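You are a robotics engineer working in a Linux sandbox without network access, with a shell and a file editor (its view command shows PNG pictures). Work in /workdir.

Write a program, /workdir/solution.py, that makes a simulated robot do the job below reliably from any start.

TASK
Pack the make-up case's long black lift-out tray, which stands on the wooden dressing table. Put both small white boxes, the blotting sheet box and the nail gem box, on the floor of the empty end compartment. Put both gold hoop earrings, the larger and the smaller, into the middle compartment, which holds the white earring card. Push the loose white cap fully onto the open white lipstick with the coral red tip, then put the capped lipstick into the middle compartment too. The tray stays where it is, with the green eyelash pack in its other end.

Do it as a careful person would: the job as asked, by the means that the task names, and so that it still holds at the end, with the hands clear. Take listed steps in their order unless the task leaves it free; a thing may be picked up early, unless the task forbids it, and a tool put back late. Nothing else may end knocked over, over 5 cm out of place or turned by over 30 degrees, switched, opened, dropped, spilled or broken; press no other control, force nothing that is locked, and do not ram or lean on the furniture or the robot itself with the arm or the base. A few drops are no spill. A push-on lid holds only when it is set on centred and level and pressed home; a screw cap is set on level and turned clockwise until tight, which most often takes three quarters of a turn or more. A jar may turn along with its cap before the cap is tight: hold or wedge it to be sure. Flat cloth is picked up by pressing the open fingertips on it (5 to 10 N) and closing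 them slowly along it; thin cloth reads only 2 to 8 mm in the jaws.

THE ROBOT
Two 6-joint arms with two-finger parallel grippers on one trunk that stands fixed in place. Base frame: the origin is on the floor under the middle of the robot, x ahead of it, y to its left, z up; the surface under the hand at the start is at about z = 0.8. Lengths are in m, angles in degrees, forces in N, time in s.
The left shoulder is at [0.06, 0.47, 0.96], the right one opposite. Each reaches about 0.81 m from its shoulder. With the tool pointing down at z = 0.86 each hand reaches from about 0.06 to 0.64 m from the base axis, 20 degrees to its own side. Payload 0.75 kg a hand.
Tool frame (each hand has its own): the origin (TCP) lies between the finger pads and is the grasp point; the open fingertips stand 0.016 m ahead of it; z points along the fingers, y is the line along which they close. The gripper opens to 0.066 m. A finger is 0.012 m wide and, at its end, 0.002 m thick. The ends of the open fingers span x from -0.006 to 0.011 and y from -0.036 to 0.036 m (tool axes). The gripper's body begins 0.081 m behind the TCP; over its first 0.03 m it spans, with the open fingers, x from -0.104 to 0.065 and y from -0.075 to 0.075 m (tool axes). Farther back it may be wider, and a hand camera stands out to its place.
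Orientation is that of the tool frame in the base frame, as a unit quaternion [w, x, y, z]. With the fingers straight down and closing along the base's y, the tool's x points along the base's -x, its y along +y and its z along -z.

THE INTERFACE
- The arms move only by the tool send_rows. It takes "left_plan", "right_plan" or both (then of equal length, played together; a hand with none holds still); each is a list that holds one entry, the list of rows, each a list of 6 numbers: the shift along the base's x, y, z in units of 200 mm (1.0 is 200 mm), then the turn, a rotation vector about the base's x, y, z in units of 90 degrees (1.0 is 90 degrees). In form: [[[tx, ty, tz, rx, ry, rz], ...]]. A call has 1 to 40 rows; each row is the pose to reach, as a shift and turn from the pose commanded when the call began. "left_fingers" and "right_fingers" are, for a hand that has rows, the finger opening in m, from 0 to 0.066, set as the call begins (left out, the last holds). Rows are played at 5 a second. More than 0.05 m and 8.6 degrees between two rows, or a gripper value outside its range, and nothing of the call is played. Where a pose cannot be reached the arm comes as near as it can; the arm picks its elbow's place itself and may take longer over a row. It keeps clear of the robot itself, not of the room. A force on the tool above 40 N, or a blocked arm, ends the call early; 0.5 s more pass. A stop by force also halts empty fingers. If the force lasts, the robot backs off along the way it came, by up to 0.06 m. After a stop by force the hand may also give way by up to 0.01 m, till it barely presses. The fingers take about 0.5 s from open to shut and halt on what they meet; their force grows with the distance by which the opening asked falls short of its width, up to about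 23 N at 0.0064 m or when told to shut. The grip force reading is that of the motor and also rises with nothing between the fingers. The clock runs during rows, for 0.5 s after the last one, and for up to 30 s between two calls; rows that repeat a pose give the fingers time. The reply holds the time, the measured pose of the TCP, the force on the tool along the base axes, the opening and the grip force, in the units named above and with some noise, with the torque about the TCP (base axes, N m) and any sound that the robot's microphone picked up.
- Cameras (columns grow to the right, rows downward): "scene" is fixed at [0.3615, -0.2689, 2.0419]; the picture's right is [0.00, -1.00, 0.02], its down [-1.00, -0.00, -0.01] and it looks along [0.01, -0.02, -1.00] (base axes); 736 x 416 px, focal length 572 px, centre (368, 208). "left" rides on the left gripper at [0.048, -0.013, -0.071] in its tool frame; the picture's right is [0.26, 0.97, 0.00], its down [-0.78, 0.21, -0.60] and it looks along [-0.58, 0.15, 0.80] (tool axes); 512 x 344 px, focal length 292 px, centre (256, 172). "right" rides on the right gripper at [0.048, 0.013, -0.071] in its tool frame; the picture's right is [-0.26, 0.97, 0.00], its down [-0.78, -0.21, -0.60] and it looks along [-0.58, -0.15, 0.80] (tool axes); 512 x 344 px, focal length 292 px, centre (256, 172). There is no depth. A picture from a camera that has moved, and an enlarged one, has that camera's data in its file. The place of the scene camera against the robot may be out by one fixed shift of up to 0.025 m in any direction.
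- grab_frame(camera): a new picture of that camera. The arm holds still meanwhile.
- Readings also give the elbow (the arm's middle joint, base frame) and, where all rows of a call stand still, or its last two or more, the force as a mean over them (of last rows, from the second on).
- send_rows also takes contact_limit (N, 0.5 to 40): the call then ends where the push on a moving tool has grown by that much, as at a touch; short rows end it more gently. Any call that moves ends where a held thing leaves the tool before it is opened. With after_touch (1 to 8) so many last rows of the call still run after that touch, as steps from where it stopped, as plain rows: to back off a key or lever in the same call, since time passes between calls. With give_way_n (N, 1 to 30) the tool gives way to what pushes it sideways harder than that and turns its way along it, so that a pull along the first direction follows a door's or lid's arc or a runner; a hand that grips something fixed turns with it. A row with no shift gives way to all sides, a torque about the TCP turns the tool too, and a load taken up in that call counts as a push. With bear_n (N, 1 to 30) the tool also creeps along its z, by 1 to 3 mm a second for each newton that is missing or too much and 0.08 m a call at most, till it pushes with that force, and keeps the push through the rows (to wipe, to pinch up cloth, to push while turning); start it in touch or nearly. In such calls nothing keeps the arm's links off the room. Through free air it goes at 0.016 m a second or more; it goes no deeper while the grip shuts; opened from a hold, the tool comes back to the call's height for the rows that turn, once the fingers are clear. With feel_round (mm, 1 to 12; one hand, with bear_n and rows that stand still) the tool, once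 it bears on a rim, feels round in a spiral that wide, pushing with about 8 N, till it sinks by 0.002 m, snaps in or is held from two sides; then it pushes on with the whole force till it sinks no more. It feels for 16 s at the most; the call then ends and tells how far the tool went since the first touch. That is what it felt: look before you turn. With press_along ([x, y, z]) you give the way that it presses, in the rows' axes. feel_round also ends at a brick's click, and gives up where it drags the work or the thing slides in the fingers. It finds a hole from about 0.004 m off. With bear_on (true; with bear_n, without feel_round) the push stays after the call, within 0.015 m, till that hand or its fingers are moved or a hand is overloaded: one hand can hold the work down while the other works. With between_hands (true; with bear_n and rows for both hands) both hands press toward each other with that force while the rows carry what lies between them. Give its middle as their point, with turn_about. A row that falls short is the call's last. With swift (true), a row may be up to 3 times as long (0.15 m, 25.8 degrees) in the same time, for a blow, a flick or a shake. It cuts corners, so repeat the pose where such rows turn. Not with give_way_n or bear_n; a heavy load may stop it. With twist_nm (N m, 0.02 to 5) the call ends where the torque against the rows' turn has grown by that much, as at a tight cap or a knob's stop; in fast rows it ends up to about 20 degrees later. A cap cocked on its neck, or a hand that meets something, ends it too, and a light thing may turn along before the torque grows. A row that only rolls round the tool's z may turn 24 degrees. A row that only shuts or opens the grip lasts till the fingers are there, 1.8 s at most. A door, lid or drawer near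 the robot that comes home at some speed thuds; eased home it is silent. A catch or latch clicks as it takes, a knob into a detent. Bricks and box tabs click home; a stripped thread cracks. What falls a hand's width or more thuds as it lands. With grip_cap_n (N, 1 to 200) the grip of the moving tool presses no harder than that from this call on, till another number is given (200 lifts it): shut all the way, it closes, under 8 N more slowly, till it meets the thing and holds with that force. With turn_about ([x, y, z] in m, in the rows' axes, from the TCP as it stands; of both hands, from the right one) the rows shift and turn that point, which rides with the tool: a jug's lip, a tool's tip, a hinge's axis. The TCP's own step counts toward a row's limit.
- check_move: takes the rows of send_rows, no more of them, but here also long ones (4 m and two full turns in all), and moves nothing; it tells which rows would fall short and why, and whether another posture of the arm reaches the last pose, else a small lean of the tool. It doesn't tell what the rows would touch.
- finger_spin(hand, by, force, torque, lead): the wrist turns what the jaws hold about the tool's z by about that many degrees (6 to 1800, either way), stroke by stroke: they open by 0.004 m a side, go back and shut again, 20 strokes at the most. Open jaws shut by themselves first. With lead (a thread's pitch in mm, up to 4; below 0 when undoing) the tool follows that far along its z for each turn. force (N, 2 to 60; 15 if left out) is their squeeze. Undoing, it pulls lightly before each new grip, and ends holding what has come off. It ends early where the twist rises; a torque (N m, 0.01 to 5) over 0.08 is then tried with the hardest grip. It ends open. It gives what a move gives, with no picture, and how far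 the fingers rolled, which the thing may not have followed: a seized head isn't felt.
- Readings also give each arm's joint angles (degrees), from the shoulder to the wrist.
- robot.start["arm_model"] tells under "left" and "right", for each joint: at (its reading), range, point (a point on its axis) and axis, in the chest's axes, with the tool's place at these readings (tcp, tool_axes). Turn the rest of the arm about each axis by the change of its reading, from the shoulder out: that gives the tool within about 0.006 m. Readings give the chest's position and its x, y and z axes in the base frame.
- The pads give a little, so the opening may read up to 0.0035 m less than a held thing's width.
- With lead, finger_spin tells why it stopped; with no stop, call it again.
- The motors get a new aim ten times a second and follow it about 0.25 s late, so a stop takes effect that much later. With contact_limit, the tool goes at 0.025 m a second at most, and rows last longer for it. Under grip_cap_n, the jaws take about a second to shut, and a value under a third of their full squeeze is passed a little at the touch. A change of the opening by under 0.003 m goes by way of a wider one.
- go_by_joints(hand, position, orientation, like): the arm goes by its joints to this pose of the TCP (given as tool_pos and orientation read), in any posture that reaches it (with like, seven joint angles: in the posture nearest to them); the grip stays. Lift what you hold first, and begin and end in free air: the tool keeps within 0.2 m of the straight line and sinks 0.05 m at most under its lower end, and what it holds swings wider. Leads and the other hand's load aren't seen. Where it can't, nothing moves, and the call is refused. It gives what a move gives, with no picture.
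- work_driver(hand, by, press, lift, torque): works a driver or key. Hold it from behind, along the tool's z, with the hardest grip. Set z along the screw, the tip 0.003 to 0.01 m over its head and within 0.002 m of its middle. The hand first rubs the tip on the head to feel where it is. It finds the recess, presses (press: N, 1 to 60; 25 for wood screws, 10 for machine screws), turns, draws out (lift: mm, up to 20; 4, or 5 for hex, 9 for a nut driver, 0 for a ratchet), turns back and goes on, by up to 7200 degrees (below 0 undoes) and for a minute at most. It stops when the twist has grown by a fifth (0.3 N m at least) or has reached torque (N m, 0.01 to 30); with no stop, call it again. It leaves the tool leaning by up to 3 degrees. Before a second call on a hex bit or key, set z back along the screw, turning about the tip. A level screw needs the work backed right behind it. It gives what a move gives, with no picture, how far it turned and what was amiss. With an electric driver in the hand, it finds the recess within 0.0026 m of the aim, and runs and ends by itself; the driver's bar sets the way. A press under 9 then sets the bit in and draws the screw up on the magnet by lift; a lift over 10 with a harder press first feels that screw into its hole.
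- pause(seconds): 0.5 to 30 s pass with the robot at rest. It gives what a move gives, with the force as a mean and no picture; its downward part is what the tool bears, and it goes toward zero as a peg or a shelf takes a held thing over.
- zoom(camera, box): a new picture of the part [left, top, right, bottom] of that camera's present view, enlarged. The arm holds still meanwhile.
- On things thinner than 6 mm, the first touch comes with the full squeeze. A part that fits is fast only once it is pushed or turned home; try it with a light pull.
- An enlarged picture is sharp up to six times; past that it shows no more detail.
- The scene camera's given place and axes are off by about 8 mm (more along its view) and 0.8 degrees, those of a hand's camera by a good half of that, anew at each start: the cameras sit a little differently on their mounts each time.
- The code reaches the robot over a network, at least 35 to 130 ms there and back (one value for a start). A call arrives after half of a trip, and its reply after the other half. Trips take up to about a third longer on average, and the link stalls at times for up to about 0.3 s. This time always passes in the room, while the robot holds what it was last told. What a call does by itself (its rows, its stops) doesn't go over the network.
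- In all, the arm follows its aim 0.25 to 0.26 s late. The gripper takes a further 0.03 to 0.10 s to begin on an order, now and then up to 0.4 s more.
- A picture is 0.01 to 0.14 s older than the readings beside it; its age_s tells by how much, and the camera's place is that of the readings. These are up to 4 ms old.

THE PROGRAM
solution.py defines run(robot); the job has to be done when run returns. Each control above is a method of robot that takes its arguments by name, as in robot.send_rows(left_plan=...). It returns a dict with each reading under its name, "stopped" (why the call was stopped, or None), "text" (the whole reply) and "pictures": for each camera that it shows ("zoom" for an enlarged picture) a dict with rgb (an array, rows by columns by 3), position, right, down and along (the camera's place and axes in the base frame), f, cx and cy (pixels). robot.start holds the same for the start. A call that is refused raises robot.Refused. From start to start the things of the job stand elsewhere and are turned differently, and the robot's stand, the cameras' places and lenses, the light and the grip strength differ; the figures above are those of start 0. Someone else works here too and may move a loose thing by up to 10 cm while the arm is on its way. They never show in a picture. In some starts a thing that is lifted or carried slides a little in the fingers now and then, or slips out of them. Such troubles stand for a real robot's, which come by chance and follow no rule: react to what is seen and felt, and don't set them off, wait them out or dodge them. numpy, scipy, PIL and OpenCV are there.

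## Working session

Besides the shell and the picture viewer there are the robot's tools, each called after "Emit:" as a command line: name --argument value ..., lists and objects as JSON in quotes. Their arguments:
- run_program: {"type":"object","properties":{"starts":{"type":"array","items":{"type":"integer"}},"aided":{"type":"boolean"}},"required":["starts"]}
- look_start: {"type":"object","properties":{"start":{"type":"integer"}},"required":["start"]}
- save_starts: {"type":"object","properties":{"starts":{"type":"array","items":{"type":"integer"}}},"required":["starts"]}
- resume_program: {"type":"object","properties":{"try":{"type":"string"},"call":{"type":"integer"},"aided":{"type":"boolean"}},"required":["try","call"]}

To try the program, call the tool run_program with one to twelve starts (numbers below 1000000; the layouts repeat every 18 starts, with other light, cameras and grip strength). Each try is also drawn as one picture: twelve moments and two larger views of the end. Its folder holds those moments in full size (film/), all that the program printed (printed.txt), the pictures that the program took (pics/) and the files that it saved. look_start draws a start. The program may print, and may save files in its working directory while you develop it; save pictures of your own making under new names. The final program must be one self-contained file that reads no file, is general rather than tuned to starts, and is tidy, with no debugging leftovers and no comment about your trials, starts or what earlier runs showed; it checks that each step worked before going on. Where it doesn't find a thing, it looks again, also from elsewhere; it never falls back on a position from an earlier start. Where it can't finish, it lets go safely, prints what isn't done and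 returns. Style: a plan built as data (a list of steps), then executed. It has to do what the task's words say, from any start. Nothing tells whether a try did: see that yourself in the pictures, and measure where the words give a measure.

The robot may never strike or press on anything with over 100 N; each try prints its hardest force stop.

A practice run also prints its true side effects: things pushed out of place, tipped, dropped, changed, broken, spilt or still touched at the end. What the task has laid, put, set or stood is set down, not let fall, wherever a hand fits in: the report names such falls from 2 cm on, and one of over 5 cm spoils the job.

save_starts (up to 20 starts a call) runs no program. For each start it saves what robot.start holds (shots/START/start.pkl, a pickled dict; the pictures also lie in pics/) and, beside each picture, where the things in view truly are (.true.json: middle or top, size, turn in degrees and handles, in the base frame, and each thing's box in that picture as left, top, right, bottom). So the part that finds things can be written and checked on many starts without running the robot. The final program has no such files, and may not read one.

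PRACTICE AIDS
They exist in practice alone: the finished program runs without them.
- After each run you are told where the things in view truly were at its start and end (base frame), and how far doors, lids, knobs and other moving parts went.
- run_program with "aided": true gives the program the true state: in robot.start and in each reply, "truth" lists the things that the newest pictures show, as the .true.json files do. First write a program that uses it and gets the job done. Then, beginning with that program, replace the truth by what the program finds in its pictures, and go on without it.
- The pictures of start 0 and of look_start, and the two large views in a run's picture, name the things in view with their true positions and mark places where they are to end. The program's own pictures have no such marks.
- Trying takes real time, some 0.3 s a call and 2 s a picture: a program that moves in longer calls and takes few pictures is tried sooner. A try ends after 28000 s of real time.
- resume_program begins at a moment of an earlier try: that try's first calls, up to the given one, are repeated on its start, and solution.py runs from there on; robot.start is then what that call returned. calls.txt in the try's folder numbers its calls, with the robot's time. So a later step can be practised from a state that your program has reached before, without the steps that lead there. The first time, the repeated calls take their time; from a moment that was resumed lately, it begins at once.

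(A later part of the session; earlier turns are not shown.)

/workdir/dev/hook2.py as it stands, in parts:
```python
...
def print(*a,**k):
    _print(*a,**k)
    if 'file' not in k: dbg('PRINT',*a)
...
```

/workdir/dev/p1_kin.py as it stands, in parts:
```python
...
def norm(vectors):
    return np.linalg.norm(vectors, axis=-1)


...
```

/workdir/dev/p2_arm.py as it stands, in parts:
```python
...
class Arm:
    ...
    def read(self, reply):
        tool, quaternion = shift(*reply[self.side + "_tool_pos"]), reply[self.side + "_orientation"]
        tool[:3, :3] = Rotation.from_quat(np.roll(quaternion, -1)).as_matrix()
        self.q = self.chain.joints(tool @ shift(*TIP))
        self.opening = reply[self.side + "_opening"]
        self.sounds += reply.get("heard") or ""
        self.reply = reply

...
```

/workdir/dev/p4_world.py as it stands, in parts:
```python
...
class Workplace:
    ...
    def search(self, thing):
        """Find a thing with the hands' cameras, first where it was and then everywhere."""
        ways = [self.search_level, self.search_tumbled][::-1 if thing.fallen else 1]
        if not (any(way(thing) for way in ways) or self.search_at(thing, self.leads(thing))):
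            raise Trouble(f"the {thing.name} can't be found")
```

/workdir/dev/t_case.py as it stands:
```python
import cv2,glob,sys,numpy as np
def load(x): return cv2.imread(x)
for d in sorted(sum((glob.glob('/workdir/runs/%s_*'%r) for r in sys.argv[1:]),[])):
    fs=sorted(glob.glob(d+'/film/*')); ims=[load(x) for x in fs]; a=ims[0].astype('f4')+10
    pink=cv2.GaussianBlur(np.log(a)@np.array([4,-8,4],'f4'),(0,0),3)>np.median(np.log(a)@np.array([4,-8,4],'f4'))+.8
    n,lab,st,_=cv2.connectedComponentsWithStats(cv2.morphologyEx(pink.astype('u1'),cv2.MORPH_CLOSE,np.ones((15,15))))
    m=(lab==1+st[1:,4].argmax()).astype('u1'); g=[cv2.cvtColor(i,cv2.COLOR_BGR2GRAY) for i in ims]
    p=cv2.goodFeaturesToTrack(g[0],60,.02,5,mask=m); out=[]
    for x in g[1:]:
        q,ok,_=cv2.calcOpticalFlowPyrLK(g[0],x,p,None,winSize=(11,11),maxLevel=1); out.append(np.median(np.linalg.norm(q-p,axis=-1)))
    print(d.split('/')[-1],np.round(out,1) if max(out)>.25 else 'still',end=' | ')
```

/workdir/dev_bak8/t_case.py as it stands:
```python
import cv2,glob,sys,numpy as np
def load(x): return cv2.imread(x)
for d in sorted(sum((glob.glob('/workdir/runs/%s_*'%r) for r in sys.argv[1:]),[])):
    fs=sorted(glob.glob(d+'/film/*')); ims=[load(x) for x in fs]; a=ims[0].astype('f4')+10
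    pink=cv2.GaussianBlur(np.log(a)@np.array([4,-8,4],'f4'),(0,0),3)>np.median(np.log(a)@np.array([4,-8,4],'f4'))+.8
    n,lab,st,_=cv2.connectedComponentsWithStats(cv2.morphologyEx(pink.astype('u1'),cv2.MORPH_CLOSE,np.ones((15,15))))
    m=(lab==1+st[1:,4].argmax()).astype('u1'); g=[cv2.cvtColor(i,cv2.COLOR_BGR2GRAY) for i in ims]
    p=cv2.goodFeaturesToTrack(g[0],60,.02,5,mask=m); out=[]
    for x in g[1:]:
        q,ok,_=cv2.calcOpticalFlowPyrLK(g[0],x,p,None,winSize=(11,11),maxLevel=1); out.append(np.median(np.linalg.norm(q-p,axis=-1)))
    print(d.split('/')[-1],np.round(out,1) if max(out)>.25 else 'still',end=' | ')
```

Emit:
run_program --starts '[134,101,22,23,35,25,24,46]' --aided true

```text
start 134: the program ran to its end; ended at 467 s after 296 calls; force stops 0; side effects: none; picture: runs/040_start134/film.png
truly, at the start (base frame, m): blotting sheet box middle [0.335, 0.186, 0.811], turned 16.0 degrees; lift-out tray card compartment top [0.4, 0.019, 0.803], turned -90.0 degrees; nail gem box middle [0.486, 0.197, 0.811], turned -88.0 degrees; hoop earring middle [0.4, -0.454, 0.802], turned -104.0 degrees; lift-out tray jewellery compartment top [0.4, -0.1, 0.803], turned -90.0 degrees; hoop earring middle [0.579, 0.058, 0.802], turned -17.0 degrees; lipstick middle [0.467, -0.469, 0.833], turned -149.0 degrees; lift-out tray middle [0.4, -0.1, 0.826], turned -90.0 degrees; lipstick cap middle [0.32, -0.35, 0.823], turned -90.0 degrees; earring card middle [0.428, -0.1, 0.803], turned -76.0 degrees; make-up case left latch middle [0.582, -0.184, 1.267], turned to -0.0 degrees (shut 0.0, open 120.0); false eyelash pack middle [0.4, -0.219, 0.812], turned -88.0 degrees; make-up case plain lid middle [0.722, -0.279, 1.139], turned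 to -0.0 degrees (shut 0.0, open 92.0); make-up case upper plain-side tray middle [0.722, -0.243, 1.045], slid to 0.0 (shut 0.0, open 0.115); bronzer compact lid middle [0.59, 0.15, 0.813], turned to -0.0 degrees (shut 0.0, open 120.0); bronzer compact middle [0.59, 0.15, 0.804], turned -90.0 degrees
truly, at the end (base frame, m): blotting sheet box middle [0.378, 0.017, 0.814], turned -89.0 degrees; lift-out tray card compartment top [0.398, 0.02, 0.803], turned -89.0 degrees; nail gem box middle [0.441, 0.018, 0.814], turned -89.0 degrees; hoop earring middle [0.423, -0.092, 0.805], turned 0.0 degrees; lift-out tray jewellery compartment top [0.399, -0.099, 0.803], turned -89.0 degrees; hoop earring middle [0.422, -0.117, 0.808], turned -88.0 degrees; lipstick middle [0.36, -0.127, 0.836], turned -105.0 degrees; lipstick cap middle [0.36, -0.127, 0.853], turned -76.0 degrees; false eyelash pack middle [0.399, -0.218, 0.812], turned -88.0 degrees; lift-out tray middle [0.399, -0.099, 0.826], turned -89.0 degrees; earring card middle [0.426, -0.099, 0.803], turned -76.0 degrees
truly, parts that move: make-up case left latch turns from 0 (shut) to 120 (open) degrees: -0 at the start, -0 to -0 on the way, -0 at the end; make-up case plain lid turns from 0 (shut) to 92 (open) degrees: -0 at the start, -0 to -0 on the way, -0 at the end; make-up case upper plain-side tray slides from 0 (shut) to 115 (open) mm: 0 at the start, 0 to 0 on the way, 0 at the end; bronzer compact lid turns from 0 (shut) to 120 (open) degrees: -0 at the start, -0 to -0 on the way, -0 at the end; make-up case handle lid turns from 0 (shut) to 92 (open) degrees: -0 at the start, -0 to -0 on the way, -0 at the end; make-up case lower handle-side tray slides from 0 (shut) to 115 (open) mm: 0 at the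 start, 0 to 0 on the way, 0 at the end
The tray is packed.

start 101: the program ran to its end; ended at 454 s after 307 calls; force stops 0; side effects: none; picture: runs/040_start101/film.png
truly, at the start (base frame, m): blotting sheet box middle [0.448, 0.368, 0.811], turned -52.0 degrees; lift-out tray card compartment top [0.409, 0.082, 0.803], turned -102.0 degrees; nail gem box middle [0.458, 0.241, 0.811], turned 177.0 degrees; hoop earring middle [0.489, -0.292, 0.802], turned -10.0 degrees; lift-out tray jewellery compartment top [0.385, -0.035, 0.803], turned -102.0 degrees; hoop earring middle [0.591, 0.123, 0.802], turned -165.0 degrees; lipstick middle [0.387, -0.388, 0.833], turned -147.0 degrees; false eyelash pack middle [0.361, -0.152, 0.812], turned -100.0 degrees; lipstick cap middle [0.32, -0.25, 0.823], turned -90.0 degrees; lift-out tray middle [0.385, -0.035, 0.826], turned -102.0 degrees; earring card middle [0.412, -0.041, 0.803], turned -88.0 degrees; make-up case left latch middle [0.582, -0.084, 1.267], turned to -0.0 degrees (shut 0.0, open 120.0); make-up case plain lid middle [0.722, -0.179, 1.139], turned to -0.0 degrees (shut 0.0, open 92.0); make-up case handle lid middle [0.722, 0.018, 1.14], turned to -0.0 degrees (shut 0.0, open 92.0); make-up case middle [0.722, -0.082, 0.965], turned 0.0 degrees; bronzer compact lid middle [0.59, 0.25, 0.813], turned to -0.0 degrees (shut 0.0, open 120.0)
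truly, at the end (base frame, m): blotting sheet box middle [0.391, 0.092, 0.814], turned -102.0 degrees; lift-out tray card compartment top [0.408, 0.082, 0.803], turned -101.0 degrees; nail gem box middle [0.451, 0.071, 0.814], turned 79.0 degrees; hoop earring middle [0.411, -0.022, 0.805], turned -93.0 degrees; lift-out tray jewellery compartment top [0.385, -0.035, 0.803], turned -101.0 degrees; hoop earring middle [0.409, -0.044, 0.808], turned -120.0 degrees; lipstick middle [0.344, -0.045, 0.836], turned -98.0 degrees; lipstick cap middle [0.344, -0.045, 0.853], turned -71.0 degrees; false eyelash pack middle [0.361, -0.152, 0.812], turned -99.0 degrees; lift-out tray middle [0.385, -0.035, 0.826], turned -101.0 degrees; earring card middle [0.412, -0.041, 0.803], turned -87.0 degrees
truly, parts that move: make-up case left latch turns from 0 (shut) to 120 (open) degrees: -0 at the start, -0 to -0 on the way, -0 at the end; make-up case plain lid turns from 0 (shut) to 92 (open) degrees: -0 at the start, -0 to -0 on the way, -0 at the end; make-up case handle lid turns from 0 (shut) to 92 (open) degrees: -0 at the start, -0 to -0 on the way, -0 at the end; bronzer compact lid turns from 0 (shut) to 120 (open) degrees: -0 at the start, -0 to -0 on the way, -0 at the end; straightener arm turns from 0 (shut) to 7 (open) degrees: -0 at the start, -0 to -0 on the way, -0 at the end
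The tray is packed.

start 22: the program ran to its end; ended at 622 s after 421 calls; force stops 0; side effects: none; picture: runs/040_start22/film.png
truly, at the start (base frame, m): blotting sheet box middle [0.255, 0.349, 0.811], turned 119.0 degrees; lift-out tray card compartment top [0.345, 0.058, 0.803], turned -82.0 degrees; nail gem box middle [0.341, 0.223, 0.811], turned 12.0 degrees; hoop earring middle [0.466, -0.424, 0.802], turned 179.0 degrees; lift-out tray jewellery compartment top [0.362, -0.06, 0.803], turned -82.0 degrees; hoop earring middle [0.579, 0.069, 0.802], turned -163.0 degrees; lipstick middle [0.231, -0.251, 0.833], turned 147.0 degrees; make-up case left latch middle [0.532, -0.134, 1.267], turned to -0.0 degrees (shut 0.0, open 120.0); false eyelash pack middle [0.379, -0.178, 0.812], turned -80.0 degrees; lipstick cap middle [0.27, -0.3, 0.823], turned -90.0 degrees; lift-out tray middle [0.362, -0.06, 0.826], turned -82.0 degrees; earring card middle [0.39, -0.056, 0.803], turned -68.0 degrees; make-up case upper plain-side tray middle [0.672, -0.193, 1.045], slid to 0.0 (shut 0.0, open 0.115); make-up case plain lid middle [0.672, -0.229, 1.139], turned to -0.0 degrees (shut 0.0, open 92.0); bronzer compact lid middle [0.54, 0.2, 0.813], turned to -0.0 degrees (shut 0.0, open 120.0); bronzer compact middle [0.54, 0.2, 0.804], turned -90.0 degrees
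truly, at the end (base frame, m): blotting sheet box middle [0.324, 0.057, 0.814], turned 98.0 degrees; lift-out tray card compartment top [0.344, 0.058, 0.803], turned -82.0 degrees; nail gem box middle [0.386, 0.066, 0.814], turned -82.0 degrees; hoop earring middle [0.384, -0.043, 0.805], turned -82.0 degrees; lift-out tray jewellery compartment top [0.361, -0.06, 0.803], turned -82.0 degrees; hoop earring middle [0.388, -0.067, 0.808], turned -176.0 degrees; lipstick middle [0.326, -0.087, 0.836], turned 171.0 degrees; lipstick cap middle [0.326, -0.087, 0.853], turned -81.0 degrees; false eyelash pack middle [0.379, -0.178, 0.812], turned -80.0 degrees; lift-out tray middle [0.361, -0.06, 0.826], turned -82.0 degrees; earring card middle [0.389, -0.056, 0.803], turned -68.0 degrees
truly, parts that move: make-up case left latch turns from 0 (shut) to 120 (open) degrees: -0 at the start, -0 to -0 on the way, -0 at the end; make-up case upper plain-side tray slides from 0 (shut) to 115 (open) mm: 0 at the start, 0 to 0 on the way, 0 at the end; make-up case plain lid turns from 0 (shut) to 92 (open) degrees: -0 at the start, -0 to -0 on the way, -0 at the end; bronzer compact lid turns from 0 (shut) to 120 (open) degrees: -0 at the start, -0 to -0 on the way, -0 at the end; make-up case handle lid turns from 0 (shut) to 92 (open) degrees: -0 at the start, -0 to -0 on the way, -0 at the end; straightener arm turns from 0 (shut) to 7 (open) degrees: -0 at the start, -0 to -0 on the way, -0 at the end
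While trying to put the second box into the end compartment: the hand can't bring the second box to its place.
While trying to put the second box into the end compartment: the hand can't bring the second box to its place.
While trying to put the second box into the end compartment: the hand can't bring the second box to its place.
The tray is packed.

start 23: the program ran to its end; ended at 456 s after 315 calls; force stops 0; side effects: none; picture: runs/040_start23/film.png
truly, at the start (base frame, m): blotting sheet box middle [0.306, 0.246, 0.811], turned 115.0 degrees; lift-out tray card compartment top [0.35, 0.019, 0.803], turned -90.0 degrees; nail gem box middle [0.388, 0.141, 0.811], turned 106.0 degrees; hoop earring middle [0.443, -0.516, 0.802], turned -104.0 degrees; lift-out tray jewellery compartment top [0.35, -0.1, 0.803], turned -90.0 degrees; hoop earring middle [0.477, 0.06, 0.802], turned 86.0 degrees; lipstick middle [0.298, -0.389, 0.833], turned 104.0 degrees; lift-out tray middle [0.35, -0.1, 0.826], turned -90.0 degrees; earring card middle [0.378, -0.1, 0.803], turned -76.0 degrees; lipstick cap middle [0.27, -0.35, 0.823], turned -90.0 degrees; make-up case plain lid middle [0.672, -0.279, 1.139], turned to -0.0 degrees (shut 0.0, open 92.0); make-up case left latch middle [0.532, -0.184, 1.267], turned to -0.0 degrees (shut 0.0, open 120.0); make-up case upper plain-side tray middle [0.672, -0.243, 1.045], slid to 0.0 (shut 0.0, open 0.115); false eyelash pack middle [0.35, -0.219, 0.812], turned -88.0 degrees; bronzer compact lid middle [0.54, 0.15, 0.813], turned to -0.0 degrees (shut 0.0, open 120.0); bronzer compact middle [0.54, 0.15, 0.804], turned -90.0 degrees
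truly, at the end (base frame, m): blotting sheet box middle [0.392, 0.021, 0.814], turned 90.0 degrees; lift-out tray card compartment top [0.349, 0.019, 0.803], turned -90.0 degrees; nail gem box middle [0.329, 0.021, 0.814], turned 90.0 degrees; hoop earring middle [0.375, -0.086, 0.805], turned 31.0 degrees; lift-out tray jewellery compartment top [0.349, -0.1, 0.803], turned -90.0 degrees; hoop earring middle [0.375, -0.112, 0.808], turned 123.0 degrees; lipstick middle [0.315, -0.123, 0.836], turned 148.0 degrees; lipstick cap middle [0.315, -0.123, 0.853], turned -61.0 degrees; false eyelash pack middle [0.35, -0.219, 0.812], turned -88.0 degrees; lift-out tray middle [0.349, -0.1, 0.826], turned -90.0 degrees; earring card middle [0.377, -0.1, 0.803], turned -76.0 degrees
truly, parts that move: make-up case plain lid turns from 0 (shut) to 92 (open) degrees: -0 at the start, -0 to -0 on the way, -0 at the end; make-up case left latch turns from 0 (shut) to 120 (open) degrees: -0 at the start, -0 to -0 on the way, -0 at the end; make-up case upper plain-side tray slides from 0 (shut) to 115 (open) mm: 0 at the start, 0 to 0 on the way, 0 at the end; bronzer compact lid turns from 0 (shut) to 120 (open) degrees: -0 at the start, -0 to -0 on the way, -0 at the end; make-up case handle lid turns from 0 (shut) to 92 (open) degrees: -0 at the start, -0 to -0 on the way, -0 at the end; straightener arm turns from 0 (shut) to 7 (open) degrees: -0 at the start, -0 to -0 on the way, -0 at the end
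While trying to put the second box into the end compartment: the second box isn't seen where it was.
The tray is packed.

start 35: the program ran to its end; ended at 1066 s after 504 calls; force stops 0; side effects: hoop on the floor; picture: runs/040_start35/film.png
truly, at the start (base frame, m): blotting sheet box middle [0.258, 0.141, 0.811], turned -180.0 degrees; lift-out tray card compartment top [0.358, -0.024, 0.803], turned -91.0 degrees; nail gem box middle [0.384, 0.14, 0.811], turned -16.0 degrees; hoop earring middle [0.492, -0.526, 0.802], turned -76.0 degrees; lift-out tray jewellery compartment top [0.356, -0.143, 0.803], turned -91.0 degrees; hoop earring middle [0.513, 0.022, 0.802], turned -126.0 degrees; lipstick middle [0.309, -0.39, 0.833], turned -76.0 degrees; lift-out tray middle [0.356, -0.143, 0.826], turned -91.0 degrees; make-up case left latch middle [0.532, -0.184, 1.267], turned to -0.0 degrees (shut 0.0, open 120.0); eyeshadow palette lid middle [0.606, -0.242, 1.052], turned to -0.0 degrees (shut 0.0, open 120.0); earring card middle [0.384, -0.143, 0.803], turned -77.0 degrees; lipstick cap middle [0.27, -0.35, 0.823], turned -90.0 degrees; false eyelash pack middle [0.354, -0.262, 0.812], turned -89.0 degrees; make-up case plain lid middle [0.672, -0.279, 1.139], turned to -0.0 degrees (shut 0.0, open 92.0); bronzer compact lid middle [0.54, 0.15, 0.813], turned to -0.0 degrees (shut 0.0, open 120.0); make-up case upper plain-side tray middle [0.672, -0.243, 1.045], slid to 0.0 (shut 0.0, open 0.115)
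truly, at the end (base frame, m): blotting sheet box middle [0.339, -0.026, 0.814], turned 89.0 degrees; lift-out tray card compartment top [0.358, -0.024, 0.803], turned -91.0 degrees; nail gem box middle [0.402, -0.023, 0.814], turned -91.0 degrees; hoop earring middle [0.492, -0.526, 0.802], turned -76.0 degrees; lift-out tray jewellery compartment top [0.356, -0.143, 0.803], turned -91.0 degrees; lipstick middle [0.309, -0.39, 0.833], turned -76.0 degrees; lipstick cap middle [0.27, -0.35, 0.823], turned -90.0 degrees; lift-out tray middle [0.356, -0.143, 0.826], turned -91.0 degrees; false eyelash pack middle [0.354, -0.262, 0.812], turned -89.0 degrees; earring card middle [0.384, -0.144, 0.803], turned -77.0 degrees
truly, parts that move: make-up case left latch turns from 0 (shut) to 120 (open) degrees: -0 at the start, -0 to -0 on the way, -0 at the end; eyeshadow palette lid turns from 0 (shut) to 120 (open) degrees: -0 at the start, -0 to -0 on the way, -0 at the end; make-up case plain lid turns from 0 (shut) to 92 (open) degrees: -0 at the start, -0 to -0 on the way, -0 at the end; bronzer compact lid turns from 0 (shut) to 120 (open) degrees: -0 at the start, -0 to -0 on the way, -0 at the end; make-up case upper plain-side tray slides from 0 (shut) to 115 (open) mm: 0 at the start, 0 to 0 on the way, 0 at the end; make-up case handle lid turns from 0 (shut) to 92 (open) degrees: -0 at the start, -0 to -0 on the way, -0 at the end; straightener arm turns from 0 (shut) to 7 (open) degrees: -0 at the start, -0 to -0 on the way, -0 at the end; straightener switch slides from 0 (shut) to 10 (open) mm: 0 at the start, 0 to 0 on the way, 0 at the end
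While trying to put the first hoop into the middle compartment: stopped in row 21 (left hand): the held thing left the tool; the commanded pose is now the measured one.
While trying to put the first hoop into the middle compartment: the first hoop can't be found.
While trying to put the first hoop into the middle compartment: the first hoop can't be found.
While trying to put the first hoop into the middle compartment: the first hoop can't be found.
While trying to put the first hoop into the middle compartment: the first hoop can't be found.
Not done: put the first hoop into the middle compartment; put the second hoop into the middle compartment; push the cap onto the lipstick; put the capped lipstick into the middle compartment

start 25: the program ran to its end; ended at 478 s after 324 calls; force stops 0; side effects: hoop was dropped, not set down; hoop earring was let fall 8 cm into its place; picture: runs/040_start25/film.png
truly, at the start (base frame, m): blotting sheet box middle [0.376, 0.755, 0.811], turned -16.0 degrees; lift-out tray card compartment top [0.332, 0.393, 0.803], turned 91.0 degrees; nail gem box middle [0.451, 0.847, 0.811], turned 170.0 degrees; hoop earring middle [0.609, 0.208, 0.802], turned -53.0 degrees; lift-out tray jewellery compartment top [0.331, 0.512, 0.803], turned 91.0 degrees; hoop earring middle [0.559, 0.633, 0.802], turned -94.0 degrees; lipstick middle [0.392, 0.213, 0.833], turned -6.0 degrees; make-up case left latch middle [0.582, 0.416, 1.267], turned to -0.0 degrees (shut 0.0, open 120.0); lipstick cap middle [0.32, 0.25, 0.823], turned -90.0 degrees; lift-out tray middle [0.331, 0.512, 0.826], turned 91.0 degrees; earring card middle [0.303, 0.512, 0.803], turned 105.0 degrees; make-up case handle lid middle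 [0.722, 0.518, 1.14], turned to -0.0 degrees (shut 0.0, open 92.0); make-up case upper handle-side tray middle [0.722, 0.482, 1.045], slid to 0.0 (shut 0.0, open 0.115); make-up case plain lid middle [0.722, 0.321, 1.139], turned to -0.0 degrees (shut 0.0, open 92.0); false eyelash pack middle [0.33, 0.631, 0.812], turned 93.0 degrees; make-up case upper plain-side tray middle [0.722, 0.357, 1.045], slid to 0.0 (shut 0.0, open 0.115)
truly, at the end (base frame, m): blotting sheet box middle [0.312, 0.395, 0.814], turned -90.0 degrees; lift-out tray card compartment top [0.332, 0.393, 0.803], turned 91.0 degrees; nail gem box middle [0.376, 0.394, 0.814], turned 91.0 degrees; hoop earring middle [0.309, 0.525, 0.805], turned -151.0 degrees; lift-out tray jewellery compartment top [0.331, 0.512, 0.803], turned 91.0 degrees; hoop earring middle [0.309, 0.504, 0.808], turned -180.0 degrees; lipstick middle [0.37, 0.491, 0.836], turned 54.0 degrees
truly, parts that move: make-up case left latch turns from 0 (shut) to 120 (open) degrees: -0 at the start, -0 to -0 on the way, -0 at the end; make-up case handle lid turns from 0 (shut) to 92 (open) degrees: -0 at the start, -0 to -0 on the way, -0 at the end; make-up case upper handle-side tray slides from 0 (shut) to 115 (open) mm: 0 at the start, 0 to 0 on the way, 0 at the end; make-up case plain lid turns from 0 (shut) to 92 (open) degrees: -0 at the start, -0 to -0 on the way, -0 at the end; make-up case upper plain-side tray slides from 0 (shut) to 115 (open) mm: 0 at the start, 0 to 0 on the way, 0 at the end; bronzer compact lid turns from 0 (shut) to 120 (open) degrees: -0 at the start, -0 to -0 on the way, -0 at the end
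While trying to put the first hoop into the middle compartment: the first hoop isn't in the hand.
The tray is packed.

start 24: the program ran to its end; ended at 502 s after 349 calls; force stops 0; side effects: none; picture: runs/040_start24/film.png
truly, at the start (base frame, m): blotting sheet box middle [0.32, 0.193, 0.811], turned -85.0 degrees; lift-out tray card compartment top [0.297, -0.166, 0.803], turned 76.0 degrees; nail gem box middle [0.389, 0.304, 0.811], turned 1.0 degrees; hoop earring middle [0.572, -0.403, 0.802], turned -89.0 degrees; lift-out tray jewellery compartment top [0.326, -0.05, 0.803], turned 76.0 degrees; hoop earring middle [0.525, 0.088, 0.802], turned 171.0 degrees; lipstick middle [0.408, -0.293, 0.833], turned 37.0 degrees; lift-out tray middle [0.326, -0.05, 0.826], turned 76.0 degrees; false eyelash pack middle [0.355, 0.065, 0.812], turned 78.0 degrees; earring card middle [0.299, -0.043, 0.803], turned 90.0 degrees; lipstick cap middle [0.27, -0.3, 0.823], turned -90.0 degrees; make-up case left latch middle [0.532, -0.134, 1.267], turned to -0.0 degrees (shut 0.0, open 120.0); make-up case plain lid middle [0.672, -0.229, 1.139], turned to -0.0 degrees (shut 0.0, open 92.0); bronzer compact lid middle [0.54, 0.2, 0.813], turned to -0.0 degrees (shut 0.0, open 120.0); bronzer compact middle [0.54, 0.2, 0.804], turned -90.0 degrees; make-up case handle lid middle [0.672, -0.032, 1.14], turned to -0.0 degrees (shut 0.0, open 92.0)
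truly, at the end (base frame, m): blotting sheet box middle [0.34, -0.172, 0.814], turned -104.0 degrees; lift-out tray card compartment top [0.297, -0.166, 0.803], turned 76.0 degrees; nail gem box middle [0.279, -0.159, 0.814], turned -104.0 degrees; hoop earring middle [0.304, -0.032, 0.808], turned -14.0 degrees; lift-out tray jewellery compartment top [0.326, -0.05, 0.803], turned 76.0 degrees; hoop earring middle [0.296, -0.052, 0.805], turned 180.0 degrees; lipstick middle [0.356, -0.08, 0.836], turned 67.0 degrees; lipstick cap middle [0.356, -0.08, 0.853], turned 152.0 degrees; earring card middle [0.299, -0.044, 0.803], turned 90.0 degrees; lift-out tray middle [0.326, -0.05, 0.826], turned 76.0 degrees; false eyelash pack middle [0.355, 0.065, 0.812], turned 78.0 degrees
truly, parts that move: make-up case left latch turns from 0 (shut) to 120 (open) degrees: -0 at the start, -0 to -0 on the way, -0 at the end; make-up case plain lid turns from 0 (shut) to 92 (open) degrees: -0 at the start, -0 to -0 on the way, -0 at the end; bronzer compact lid turns from 0 (shut) to 120 (open) degrees: -0 at the start, -0 to -0 on the way, -0 at the end; make-up case handle lid turns from 0 (shut) to 92 (open) degrees: -0 at the start, -0 to -0 on the way, -0 at the end
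The tray is packed.

start 46: the program ran to its end; ended at 485 s after 322 calls; force stops 0; side effects: none; picture: runs/040_start46/film.png
truly, at the start (base frame, m): blotting sheet box middle [0.33, 0.244, 0.811], turned 31.0 degrees; lift-out tray card compartment top [0.36, 0.038, 0.803], turned -109.0 degrees; nail gem box middle [0.445, 0.191, 0.811], turned -100.0 degrees; hoop earring middle [0.507, -0.386, 0.802], turned -41.0 degrees; lift-out tray jewellery compartment top [0.321, -0.075, 0.803], turned -109.0 degrees; hoop earring middle [0.528, 0.091, 0.802], turned 47.0 degrees; lipstick middle [0.447, -0.303, 0.833], turned -148.0 degrees; lift-out tray middle [0.321, -0.075, 0.826], turned -109.0 degrees; lipstick cap middle [0.27, -0.3, 0.823], turned -90.0 degrees; earring card middle [0.347, -0.084, 0.803], turned -95.0 degrees; false eyelash pack middle [0.282, -0.188, 0.812], turned -107.0 degrees; make-up case left latch middle [0.532, -0.134, 1.267], turned to -0.0 degrees (shut 0.0, open 120.0); bronzer compact lid middle [0.54, 0.2, 0.813], turned to -0.0 degrees (shut 0.0, open 120.0); bronzer compact middle [0.54, 0.2, 0.804], turned -90.0 degrees; make-up case handle lid middle [0.672, -0.032, 1.14], turned to -0.0 degrees (shut 0.0, open 92.0); make-up case plain lid middle [0.672, -0.229, 1.139], turned to -0.0 degrees (shut 0.0, open 92.0)
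truly, at the end (base frame, m): blotting sheet box middle [0.399, 0.022, 0.814], turned -109.0 degrees; lift-out tray card compartment top [0.36, 0.037, 0.803], turned -109.0 degrees; nail gem box middle [0.341, 0.043, 0.814], turned -109.0 degrees; hoop earring middle [0.349, -0.074, 0.808], turned 10.0 degrees; lift-out tray jewellery compartment top [0.321, -0.075, 0.803], turned -109.0 degrees; hoop earring middle [0.339, -0.094, 0.805], turned 53.0 degrees; lipstick middle [0.275, -0.087, 0.836], turned 28.0 degrees; lipstick cap middle [0.275, -0.087, 0.853], turned -123.0 degrees; false eyelash pack middle [0.282, -0.188, 0.812], turned -107.0 degrees; lift-out tray middle [0.321, -0.075, 0.826], turned -109.0 degrees; earring card middle [0.347, -0.084, 0.803], turned -95.0 degrees
truly, parts that move: make-up case left latch turns from 0 (shut) to 120 (open) degrees: -0 at the start, -0 to -0 on the way, -0 at the end; bronzer compact lid turns from 0 (shut) to 120 (open) degrees: -0 at the start, -0 to -0 on the way, -0 at the end; make-up case handle lid turns from 0 (shut) to 92 (open) degrees: -0 at the start, -0 to -0 on the way, -0 at the end; make-up case plain lid turns from 0 (shut) to 92 (open) degrees: -0 at the start, -0 to -0 on the way, -0 at the end
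While trying to put the first box into the end compartment: the first box isn't seen where it was.
The tray is packed.
```

```bash
cd /workdir/runs; for d in 040_*; do echo $d; grep -hE 'CASE|CLEAR' $d/debug.txt | cut -c1-200; done; echo; grep -n -B22 -A6 -m1 'STOP' 040_start35/debug.txt | cut -c1-220; echo; grep -n -B34 -A8 -m1 'TROUBLE' 040_start25/debug.txt | cut -c1-220
```

```text
040_start101
[26 38]   CASE [745.8 -79.8] 5.2 -> [724.1 -72.3] 0.8 scores [0.08 0.   0.09 0.02 0.03 0.   0.03 0.03]
[44 62]   CASE [724.1 -72.3] 0.8 -> [714.7 -81.6] -1.2 scores [0.11 0.04 0.   0.   0.   0.   0.   0.  ]
[307 454] CLEARANCE {('left', False): (35, 18), ('right', False): (53, 29), ('left', np.True_): (25, 205), ('right', np.True_): (26, 277)}
040_start134
[27 40]   CASE [ 716.1 -199.2] 5.1 -> [ 718.8 -178. ] 0.4 scores [0.08 0.06 0.   0.03 0.03 0.03 0.03 0.03]
[46 75]   CASE [ 718.8 -178. ] 0.4 -> [ 721.  -189.2] -0.4 scores [0.07 0.08 0.02 0.19 0.14 0.17 0.08 0.07]
[296 467] CLEARANCE {('left', False): (52, 35), ('right', False): (53, 15), ('right', np.True_): (19, 154), ('left', np.True_): (23, 200)}
040_start22
[28 43]   CASE [ 656.2 -130.4] 3.3 -> [ 667.6 -120.4] 1.3 scores [0.08 0.   0.1  0.   0.   0.   0.   0.  ]
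[45 72]   CASE [ 667.6 -120.4] 1.3 -> [ 664.6 -124.6] 0.6 scores [0.11 0.08 0.07 0.11 0.14 0.09 0.12 0.  ]
[421 622] CLEARANCE {('left', False): (61, 9), ('right', False): (31, 43), ('left', np.True_): (31, 323), ('right', np.True_): (19, 282)}
040_start23
[25 35]   CASE [ 729.4 -186. ] 0.1 -> [ 669.4 -165.6] 5.4 scores [0.07 0.06 0.02 0.   0.01 0.   0.03 0.08]
[43 65]   CASE [ 669.4 -165.6] 5.4 -> [ 667.1 -186.8] -0.7 scores [0.08 0.02 0.21 0.14 0.24 0.09 0.08 0.12]
[315 456] CLEARANCE {('left', False): (52, 28), ('right', False): (-16, 17), ('right', np.True_): (21, 170), ('left', np.True_): (29, 215)}
040_start24
[25 36]   CASE [ 668.3 -118.8] 0.8 -> [ 666.2 -132. ] -1.7 scores [0.05 0.07 0.03 0.04 0.06 0.07 0.03 0.1 ]
[42 62]   CASE [ 666.2 -132. ] -1.7 -> [ 670.3 -130. ] -0.6 scores [0.07 0.04 0.   0.09 0.09 0.09 0.08 0.08]
[349 502] CLEARANCE {('left', False): (59, 28), ('right', False): (23, 2), ('right', np.True_): (25, 317), ('left', np.True_): (26, 221)}
040_start25
[27 42]   CASE [737.9 436.4] 0.3 -> [719.4 420.3] -0.2 scores [0.03 0.11 0.07 0.04 0.03 0.07 0.11 0.  ]
[324 478] CLEARANCE {('left', False): (58, 16), ('left', np.True_): (7, 295)}
040_start35
[25 34]   CASE [ 671.9 -205.5] 0.1 -> [ 675.6 -194.2] -0.7 scores [0.11 0.15 0.1  0.1  0.09 0.1  0.02 0.03]
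[42 62]   CASE [ 675.6 -194.2] -0.7 -> [ 670.1 -175.8] 0.9 scores [0.1  0.18 0.08 0.07 0.1  0.07 0.12 0.01]
[504 1066] CLEARANCE {('left', False): (34, 40), ('right', False): (30, 2), ('right', np.True_): (27, 378), ('left', np.True_): (30, 92)}
040_start46
[26 38]   CASE [693.7 -97.1] 4.5 -> [ 668.7 -128.3] 0.5 scores [0.05 0.   0.09 0.15 0.04 0.03 0.01 0.  ]
[44 68]   CASE [ 668.7 -128.3] 0.5 -> [ 665.1 -124.5] 1.9 scores [0.1  0.15 0.   0.   0.09 0.1  0.12 0.12]
[322 485] CLEARANCE {('left', False): (33, 0), ('right', False): (25, 22), ('right', np.True_): (10, 287), ('left', np.True_): (21, 97)}

176-[151 243] search second box
177-[153 244]   sightings second box left [('1.00/1.00', 340.0, -26.0, 802.0)]
178-[153 244]   obs left second box OK 1.00/1.00 moved [ 0.2  0.  -0. ] at [340.1 -25.2 803. ] err [1.1 0.8 0. ] tyaw 89 yaw 89 ttilt 0 lean 0
179-[153 244]   in first box True [-122.2   39.5    3. ] 179.9
180-[153 244]   in second box True [-118.3  -19.     3. ] 179.9
181-[153 244] === done
182-[153 244] === STEP put the first hoop into the middle compartment
183-[153 244] search first hoop
184-[155 247]   sightings first hoop left [('0.90/1.00', 515.0, 22.0, 797.0)]
185-[155 247]   obs left first hoop OK 0.89/1.00 moved [-1.2  1.8 -0. ] at [513.9  24.  800. ] err [ 0.9  2.  -1.3] tyaw -126 yaw -0 ttilt 0 lean 0
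186-[155 247]   in first hoop False [-169.7  154.2    0. ] 90.7
187-[155 247]   in first hoop False [-169.7  154.2    0. ] 90.7
188-[155 247]   in second hoop False [376.3 146.8   0. ] 90.7
189-[155 247]   choose first hoop ('left', 'lean 30', array([ -38.64,   61.58,   51.49,  -30.07,   51.2 , -112.77]))
190-[155 247] pick_up first hoop 
191-[158 253]   obs left first hoop OK 1.05/0.79 moved [-0.2 -0.5 -0. ] at [513.7  23.6 800. ] err [ 0.7  1.6 -1.3] tyaw -126 yaw -0 ttilt 0 lean 0
192-[159 255]     fingers 0.022 -> 0.0218 0.0 z 893.4
193-[161 256]   obs left first hoop OK 1.26/0.66 moved [-0.1  0.2 -0. ] at [513.6  23.8 800. ] err [ 0.6  1.8 -1.3] tyaw -126 yaw -0 ttilt 0 lean 0
194-[166 262]     lower [0.4 0.4 3.7] [-0.   0.1  0.1] z 802.2 F [0.0, 3.7, 8.8]
195-[167 263]     fingers 0 -> 0.0024 32.8 z 802.3
196-[168 265]   hold first hoop 0.0024 err [ 2.6  6.2 -1.9] tyaw -135 yaw 90 ttilt 1 tilt 1 vs 1
197-[168 265]   way [array([-167.8,   60. ,   95. ]), array([-59.5,  74. ,  95. ]), array([-59.5,  58. ,  51. ])]
198:[169 271] STOP stopped in row 21 (left hand): the held thing left the tool; the commanded pose is now the measured one
199-[169 271] SOUND heard: thud, thud, thud
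200-[169 271] PRINT While trying to put the first hoop into the middle compartment: stopped in row 21 (left hand): the held thing left the tool; the commanded pose is now the measured one.
201-[169 271] recover
202-[170 273]     fingers 0.066 -> 0.066 0.1 z 912.8
203-[170 273] === STEP put the first box into the end compartment
204-[170 273] search first box

162-[116 183]   in first hoop False [-308.6 -275.3    0. ] -90.7
163-[116 183]   in second hoop False [ 116.4 -228.8    0. ] -90.7
164-[116 183]   choose first hoop ('left', 'lean 25', array([-33.28,  65.95,  41.12,  21.92,  57.66, 122.38]))
165-[116 183] pick_up first hoop 
166-[118 188]   obs left first hoop OK 1.07/0.82 moved [-0.   0.2  0. ] at [611.7 209.5 800. ] err [ 2.7  1.5 -1.3] tyaw -53 yaw -0 ttilt 0 lean 0
167-[119 189]     fingers 0.022 -> 0.0222 0.0 z 896.7
168-[121 190]   obs left first hoop OK 1.10/0.74 moved [-0.1  0.   0.1] at [611.1 208.6 800. ] err [ 2.1  0.6 -1.3] tyaw -53 yaw -0 ttilt 0 lean 0
169-[125 195]     lower [ 1.3 -1.1  4.6] [ 0.2 -0.6  0.2] z 802.7 F [-23.7, 16.7, 2.7]
170-[126 196]     fingers 0 -> 0.0025 32.9 z 803.0
171-[127 198]   hold first hoop 0.0025 err [-2.1 -0.9 -2.4] tyaw -60 yaw -165 ttilt 1 tilt 1 vs 1
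172-[127 198]   way [array([-210.,  -90.,   95.]), array([-59.5, -90. ,  95. ]), array([-59.5, -58. ,  51. ])]
173-[132 214]     settle [0.6 0.8 1.4] [-0.3 -0.4  0.1] z 863.5 F [14.4, 1.9, -2.8]
174-[133 215]     lower [-0.3  0.7  0.8] [ 0.3 -0.2  0. ] z 854.8 F [3.8, 2.9, 7.2]
175-[133 215]   hold first hoop 0.0025 err [-0.8  4.  -1.4] tyaw -134 yaw 121 ttilt 1 tilt 1 vs 0
176-[133 215] let_go left 
177-[133 215]    RING before in tray [-60.6 -60.4  54. ] tilt 1 tips [-78.6 -36.6  54.8] open 0.0025 inhand [ 2.9 -1.4  0.6]
178-[134 217]     fingers 0.014 -> 0.0145 0.0 z 854.6
179-[134 217]    RING fingers (0.014,) in tray [-60.6 -60.4  53. ] tilt 4 tips [-78.6 -36.4  54.6] open 0.0145 inhand [ 2.6 -1.6  1.4]
180-[136 220]     fingers 0.066 -> 0.0655 0.0 z 908.8
181-[137 220]   obs left first hoop OK 1.25/0.81 moved [-3.9 -0.   0. ] at [393.  453.4 851. ] err [ 1.   1.4 -1.3] tyaw -134 yaw 120 ttilt 4 lean 0
182-[137 220]   choose first hoop ('left', 'lean -5', array([ -6.26,  15.79, 115.82,  -2.85,  43.82,  25.24]))
183-[137 220] pick_up first hoop 
184-[140 227]   obs left first hoop OK 1.17/1.00 moved [-0.3 -0.2  0. ] at [393.4 453.2 851. ] err [ 1.4  1.2 -1.3] tyaw -134 yaw 120 ttilt 4 lean 0
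185-[141 228]     fingers 0.014 -> 0.0138 0.1 z 897.5
186-[143 229]   obs left first hoop OK 1.12/0.80 moved [-0.1 -0.2  0. ] at [393.6 453.2 851. ] err [ 1.6  1.2 -1.3] tyaw -134 yaw 120 ttilt 4 lean 0
187-[147 234]     lower [-0.5 -0.6 -0.2] [-0.   0.1  0.1] z 839.8 F [3.2, 0.4, 7.5]
188-[148 235]     fingers 0 -> 0.0013 32.9 z 838.7
189-[149 237]   hold first hoop 0.0013 err [ 2.   1.  -2.5] tyaw -134 yaw -30 ttilt 6 tilt 6 vs 1
190-[149 237] put_in_tray first hoop  
191-[149 237]   goal first hoop [12. 24. 18.] tips to card 1.7
192-[150 239]   hold first hoop 0.0013 err [ 0.6  0.3 -2.3] tyaw -103 yaw 1 ttilt 6 tilt 6 vs 0
193-[151 240]     settle [0.2 0.4 0.7] [ 0.2 -0.3  0.5] z 866.4 F [2.3, 1.0, 8.6]
194-[157 247]     lower [-0.3 -0.2  0.1] [-0.5  0.2 -0.5] z 804.9 F [0.3, -0.8, 11.0]
195-[157 247]   hold first hoop 0.001 err [ 0.5  0.5 -2.4] tyaw -104 yaw 0 ttilt 5 tilt 5 vs 0
196:[157 247] TROUBLE in put_in_tray the first hoop isn't in the hand
197-[157 247] PRINT While trying to put the first hoop into the middle compartment: the first hoop isn't in the hand.
198-[157 247] recover
199-[159 250] SOUND heard: thud
200-[159 250]     fingers 0.066 -> 0.066 0.1 z 893.7
201-[159 250] === STEP put the first box into the end compartment
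202-[159 250] search first box
203-[161 253]   sightings first box left [('0.70/1.00', 377.0, 394.0, 803.0), ('0.38/0.75', 377.0, 429.0, 803.0)]
204-[161 253]   obs left first box OK 0.70/1.00 moved [-0.  -0.2 -0. ] at [377.  394.4 803. ] err [2.  0.4 0. ] tyaw 91 yaw 91 ttilt 0 lean 0
```

```bash
cd /workdir/runs; python - <<'E'
import glob,re,numpy as np,pickle
held=[];empty=[]
for f in sorted(glob.glob('0[234]*/debug.txt')):
    L=open(f).read().split('\n')
    for i,l in enumerate(L):
        m=re.search(r'hold (\w+ hoop) ([-\d.]+) err \[(.*?)\]',l)
        if m: held.append((float(m.group(2)),np.linalg.norm(np.array(m.group(3).split(),float)),f[:13],l[:10]))
        m=re.search(r'fingers 0 -> ([-\d.]+) ([\d.]+) z ([\d.]+)',l)
        if m and float(m.group(3))>880: empty.append((float(m.group(1)),float(m.group(2))))
e=np.array(empty); print('empty',np.unique(e[:,0],return_counts=True),np.percentile(e[:,1],[0,50,100]))
h=np.array([x[0] for x in held]); print('held',np.unique(h,return_counts=True))
print([x for x in held if x[0]<0.0014])
E
cd ../dev; python t_case.py 040 2>/dev/null | tr '|' '\n' | awk '{print $1,$NF,$(NF-1)}'; grep -n -B16 -A3 -m1 'TROUBLE' ../runs/040_start22/debug.txt | cut -c1-200; grep -n 'choose second box' ../runs/040_start22/debug.txt | cut -c1-200
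```

```text
empty (array([0.]), array([67])) [16.4 24.7 26.3]
held (array([0.    , 0.001 , 0.0013, 0.0014, 0.0015, 0.0017, 0.0018, 0.0019,
       0.0022, 0.0023, 0.0024, 0.0025, 0.0026, 0.0027, 0.0029, 0.003 ,
       0.0031, 0.0032, 0.0033, 0.0034, 0.0035, 0.0036, 0.0037, 0.0038,
       0.0039, 0.004 , 0.0041, 0.0042, 0.0043, 0.0044]), array([24,  1,  2,  6,  6,  5,  9,  4, 24, 28, 83, 25, 24, 21,  8, 12, 22,
       14,  6, 10, 16,  9, 14,  9,  7, 20, 15,  9,  6,  3]))
[(0.0, np.float64(94.63434894371069), '020_start29/d', '[145 228] '), (0.0, np.float64(78.3924103469207), '020_start29/d', '[175 279] '), (0.0, np.float64(78.9614462886794), '020_start29/d', '[232 370] '), (0.0, np.float64(93.04305455003075), '020_start29/d', '[265 424] '), (0.0, np.float64(95.84915231758704), '020_start31/d', '[164 255] '), (0.0, np.float64(63.18694485413898), '020_start31/d', '[198 329] '), (0.0, np.float64(96.12008114853003), '020_start31/d', '[255 423] '), (0.0, np.float64(80.35658031549127), '020_start31/d', '[288 480] '), (0.0, np.float64(72.19660656845306), '020_start32/d', '[169 272] '), (0.0, np.float64(58.613735591582966), '020_start32/d', '[198 327] '), (0.0, np.float64(98.34795371536715), '020_start32/d', '[254 430] '), (0.0, np.float64(86.03615519071037), '020_start32/d', '[286 492] '), (0.0, np.float64(67.68411925998593), '020_start33/d', '[174 286] '), (0.0, np.float64(61.12168191403113), '020_start33/d', '[243 446] '), (0.0, np.float64(241.52279395535322), '020_start33/d', '[297 532] '), (0.0, np.float64(58.80221084279059), '020_start37/d', '[171 281] '), (0.0, np.float64(51.03283256884728), '020_start37/d', '[202 344] '), (0.0, np.float64(95.12970093509176), '020_start37/d', '[255 432] '), (0.0, np.float64(79.70457954220697), '020_start37/d', '[286 486] '), (0.0, np.float64(70.6559268568462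), '020_start41/d', '[171 266] '), (0.0, np.float64(94.21809804915401), '020_start41/d', '[201 323] '), (0.0, np.float64(97.80562356020229), '020_start41/d', '[262 441] '), (0.0, np.float64(81.84363139548489), '020_start41/d', '[293 499] '), (0.0, np.float64(72.26043177285894), '030_start39/d', '[225 346] '), (0.0013, np.float64(3.3541019662496847), '040_start25/d', '[149 237] '), (0.0013, np.float64(2.3958297101421877), '040_start25/d', '[150 239] '), (0.001, np.float64(2.5019992006393608), '040_start25/d', '[157 247] ')]
040_start101 ] 0.
040_start134 ] 0.
040_start22 ] 0.
040_start23 0.3] 2.
040_start24 0.1] 0.4
040_start25 0.] 1.
040_start35 still 040_start35
040_start46 ] 0.
146-[114 179] === STEP put the second box into the end compartment
147-[114 179] search second box
148-[116 182]   sightings second box left [('0.91/1.00', 251.0, 351.0, 801.0), ('0.48/1.00', 242.0, 368.0, 801.0), ('0.21/1.00', 230.0, 340.0, 800.0)]
149-[116 182]   obs left second box OK 0.91/1.00 moved [-0.2 -0.2  0.2] at [250.9 351.1 800. ] err [-4.1  2.1  0. ] tyaw 119 yaw 119 ttilt 0 lean 0
150-[116 182]   in first box True [-119.    39.2    3. ] 180.0
151-[116 182]   in second box False [-418.2  -46.1    0. ] -159.3
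152-[116 182]   choose second box ('left', 'lean 10', array([-36.22,  14.14, 127.58,   5.68,  47.51,  20.69]))
153-[116 182] put_in_tray second box 
154-[116 182]   choose second box ('left', 'lean 10', array([-36.22,  14.14, 127.58,   5.68,  47.51,  20.69]))
155-[116 182] pick_up second box 
156-[118 184]   obs left second box OK 1.00/0.92 moved [-0.2  0.2  0.2] at [250.4 351.1 800. ] err [-4.6  2.1  0. ] tyaw 119 yaw 119 ttilt 0 lean 0
157-[119 185]     fingers 0.066 -> 0.0658 0.0 z 903.9
158-[121 187]   obs left second box OK 1.00/0.82 moved [-0.2  0.2 -0. ] at [250.1 350.9 800. ] err [-4.9  1.9  0. ] tyaw 119 yaw 119 ttilt 0 lean 0
159-[125 192]     lower [-0.2  1.1  0.9] [-0.2 -0.1  0.1] z 809.9 F [1.4, -1.5, 6.4]
160-[126 193]     fingers 0 -> 0.0484 14.9 z 808.3
161-[127 195]   hold second box 0.0484 err [-4.3  1.6  0.4] tyaw 119 yaw -61 ttilt 1 tilt 1 vs 1
162:[127 195] TROUBLE in put_in_tray the hand can't bring the second box to its place
163-[127 195] PRINT While trying to put the second box into the end compartment: the hand can't bring the second box to its place.
164-[127 195] recover
165-[135 205]     lower [-0.1 -0.4  0.6] [-0.2  0.1  0. ] z 808.8 F [2.3, -1.2, 6.2]
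152:[116 182]   choose second box ('left', 'lean 10', array([-36.22,  14.14, 127.58,   5.68,  47.51,  20.69]))
154:[116 182]   choose second box ('left', 'lean 10', array([-36.22,  14.14, 127.58,   5.68,  47.51,  20.69]))
189:[144 219]   choose second box None
192:[144 219]   choose second box ('left', 'lean -20', array([ -38.96,   19.64,  122.05,    8.73,   57.27, -164.03]))
213:[171 262]   choose second box ('right', 'lean -10', array([ 51.81,  44.56,  76.1 ,   9.12,  52.79, -51.72]))
215:[171 262]   choose second box ('right', 'lean -10', array([ 51.81,  44.56,  76.1 ,   9.12,  52.79, -51.72]))
250:[201 302]   choose second box ('right', 'lean -10', array([ 57.32,  53.68,  59.11,  -6.74,  74.92, 141.45]))
252:[201 302]   choose second box ('right', 'lean -10', array([ 57.32,  53.68,  59.11,  -6.74,  74.92, 141.45]))
287:[231 346]   choose second box ('right', 'lean 5', array([ 56.46,  51.46,  62.91,  -3.56,  69.4 , -40.42]))
289:[231 346]   choose second box ('right', 'lean 5', array([ 56.46,  51.46,  62.91,  -3.56,  69.4 , -40.42]))awk: cmd. line:1: (FILENAME=- FNR=9) fatal: attempt to access field -1
```

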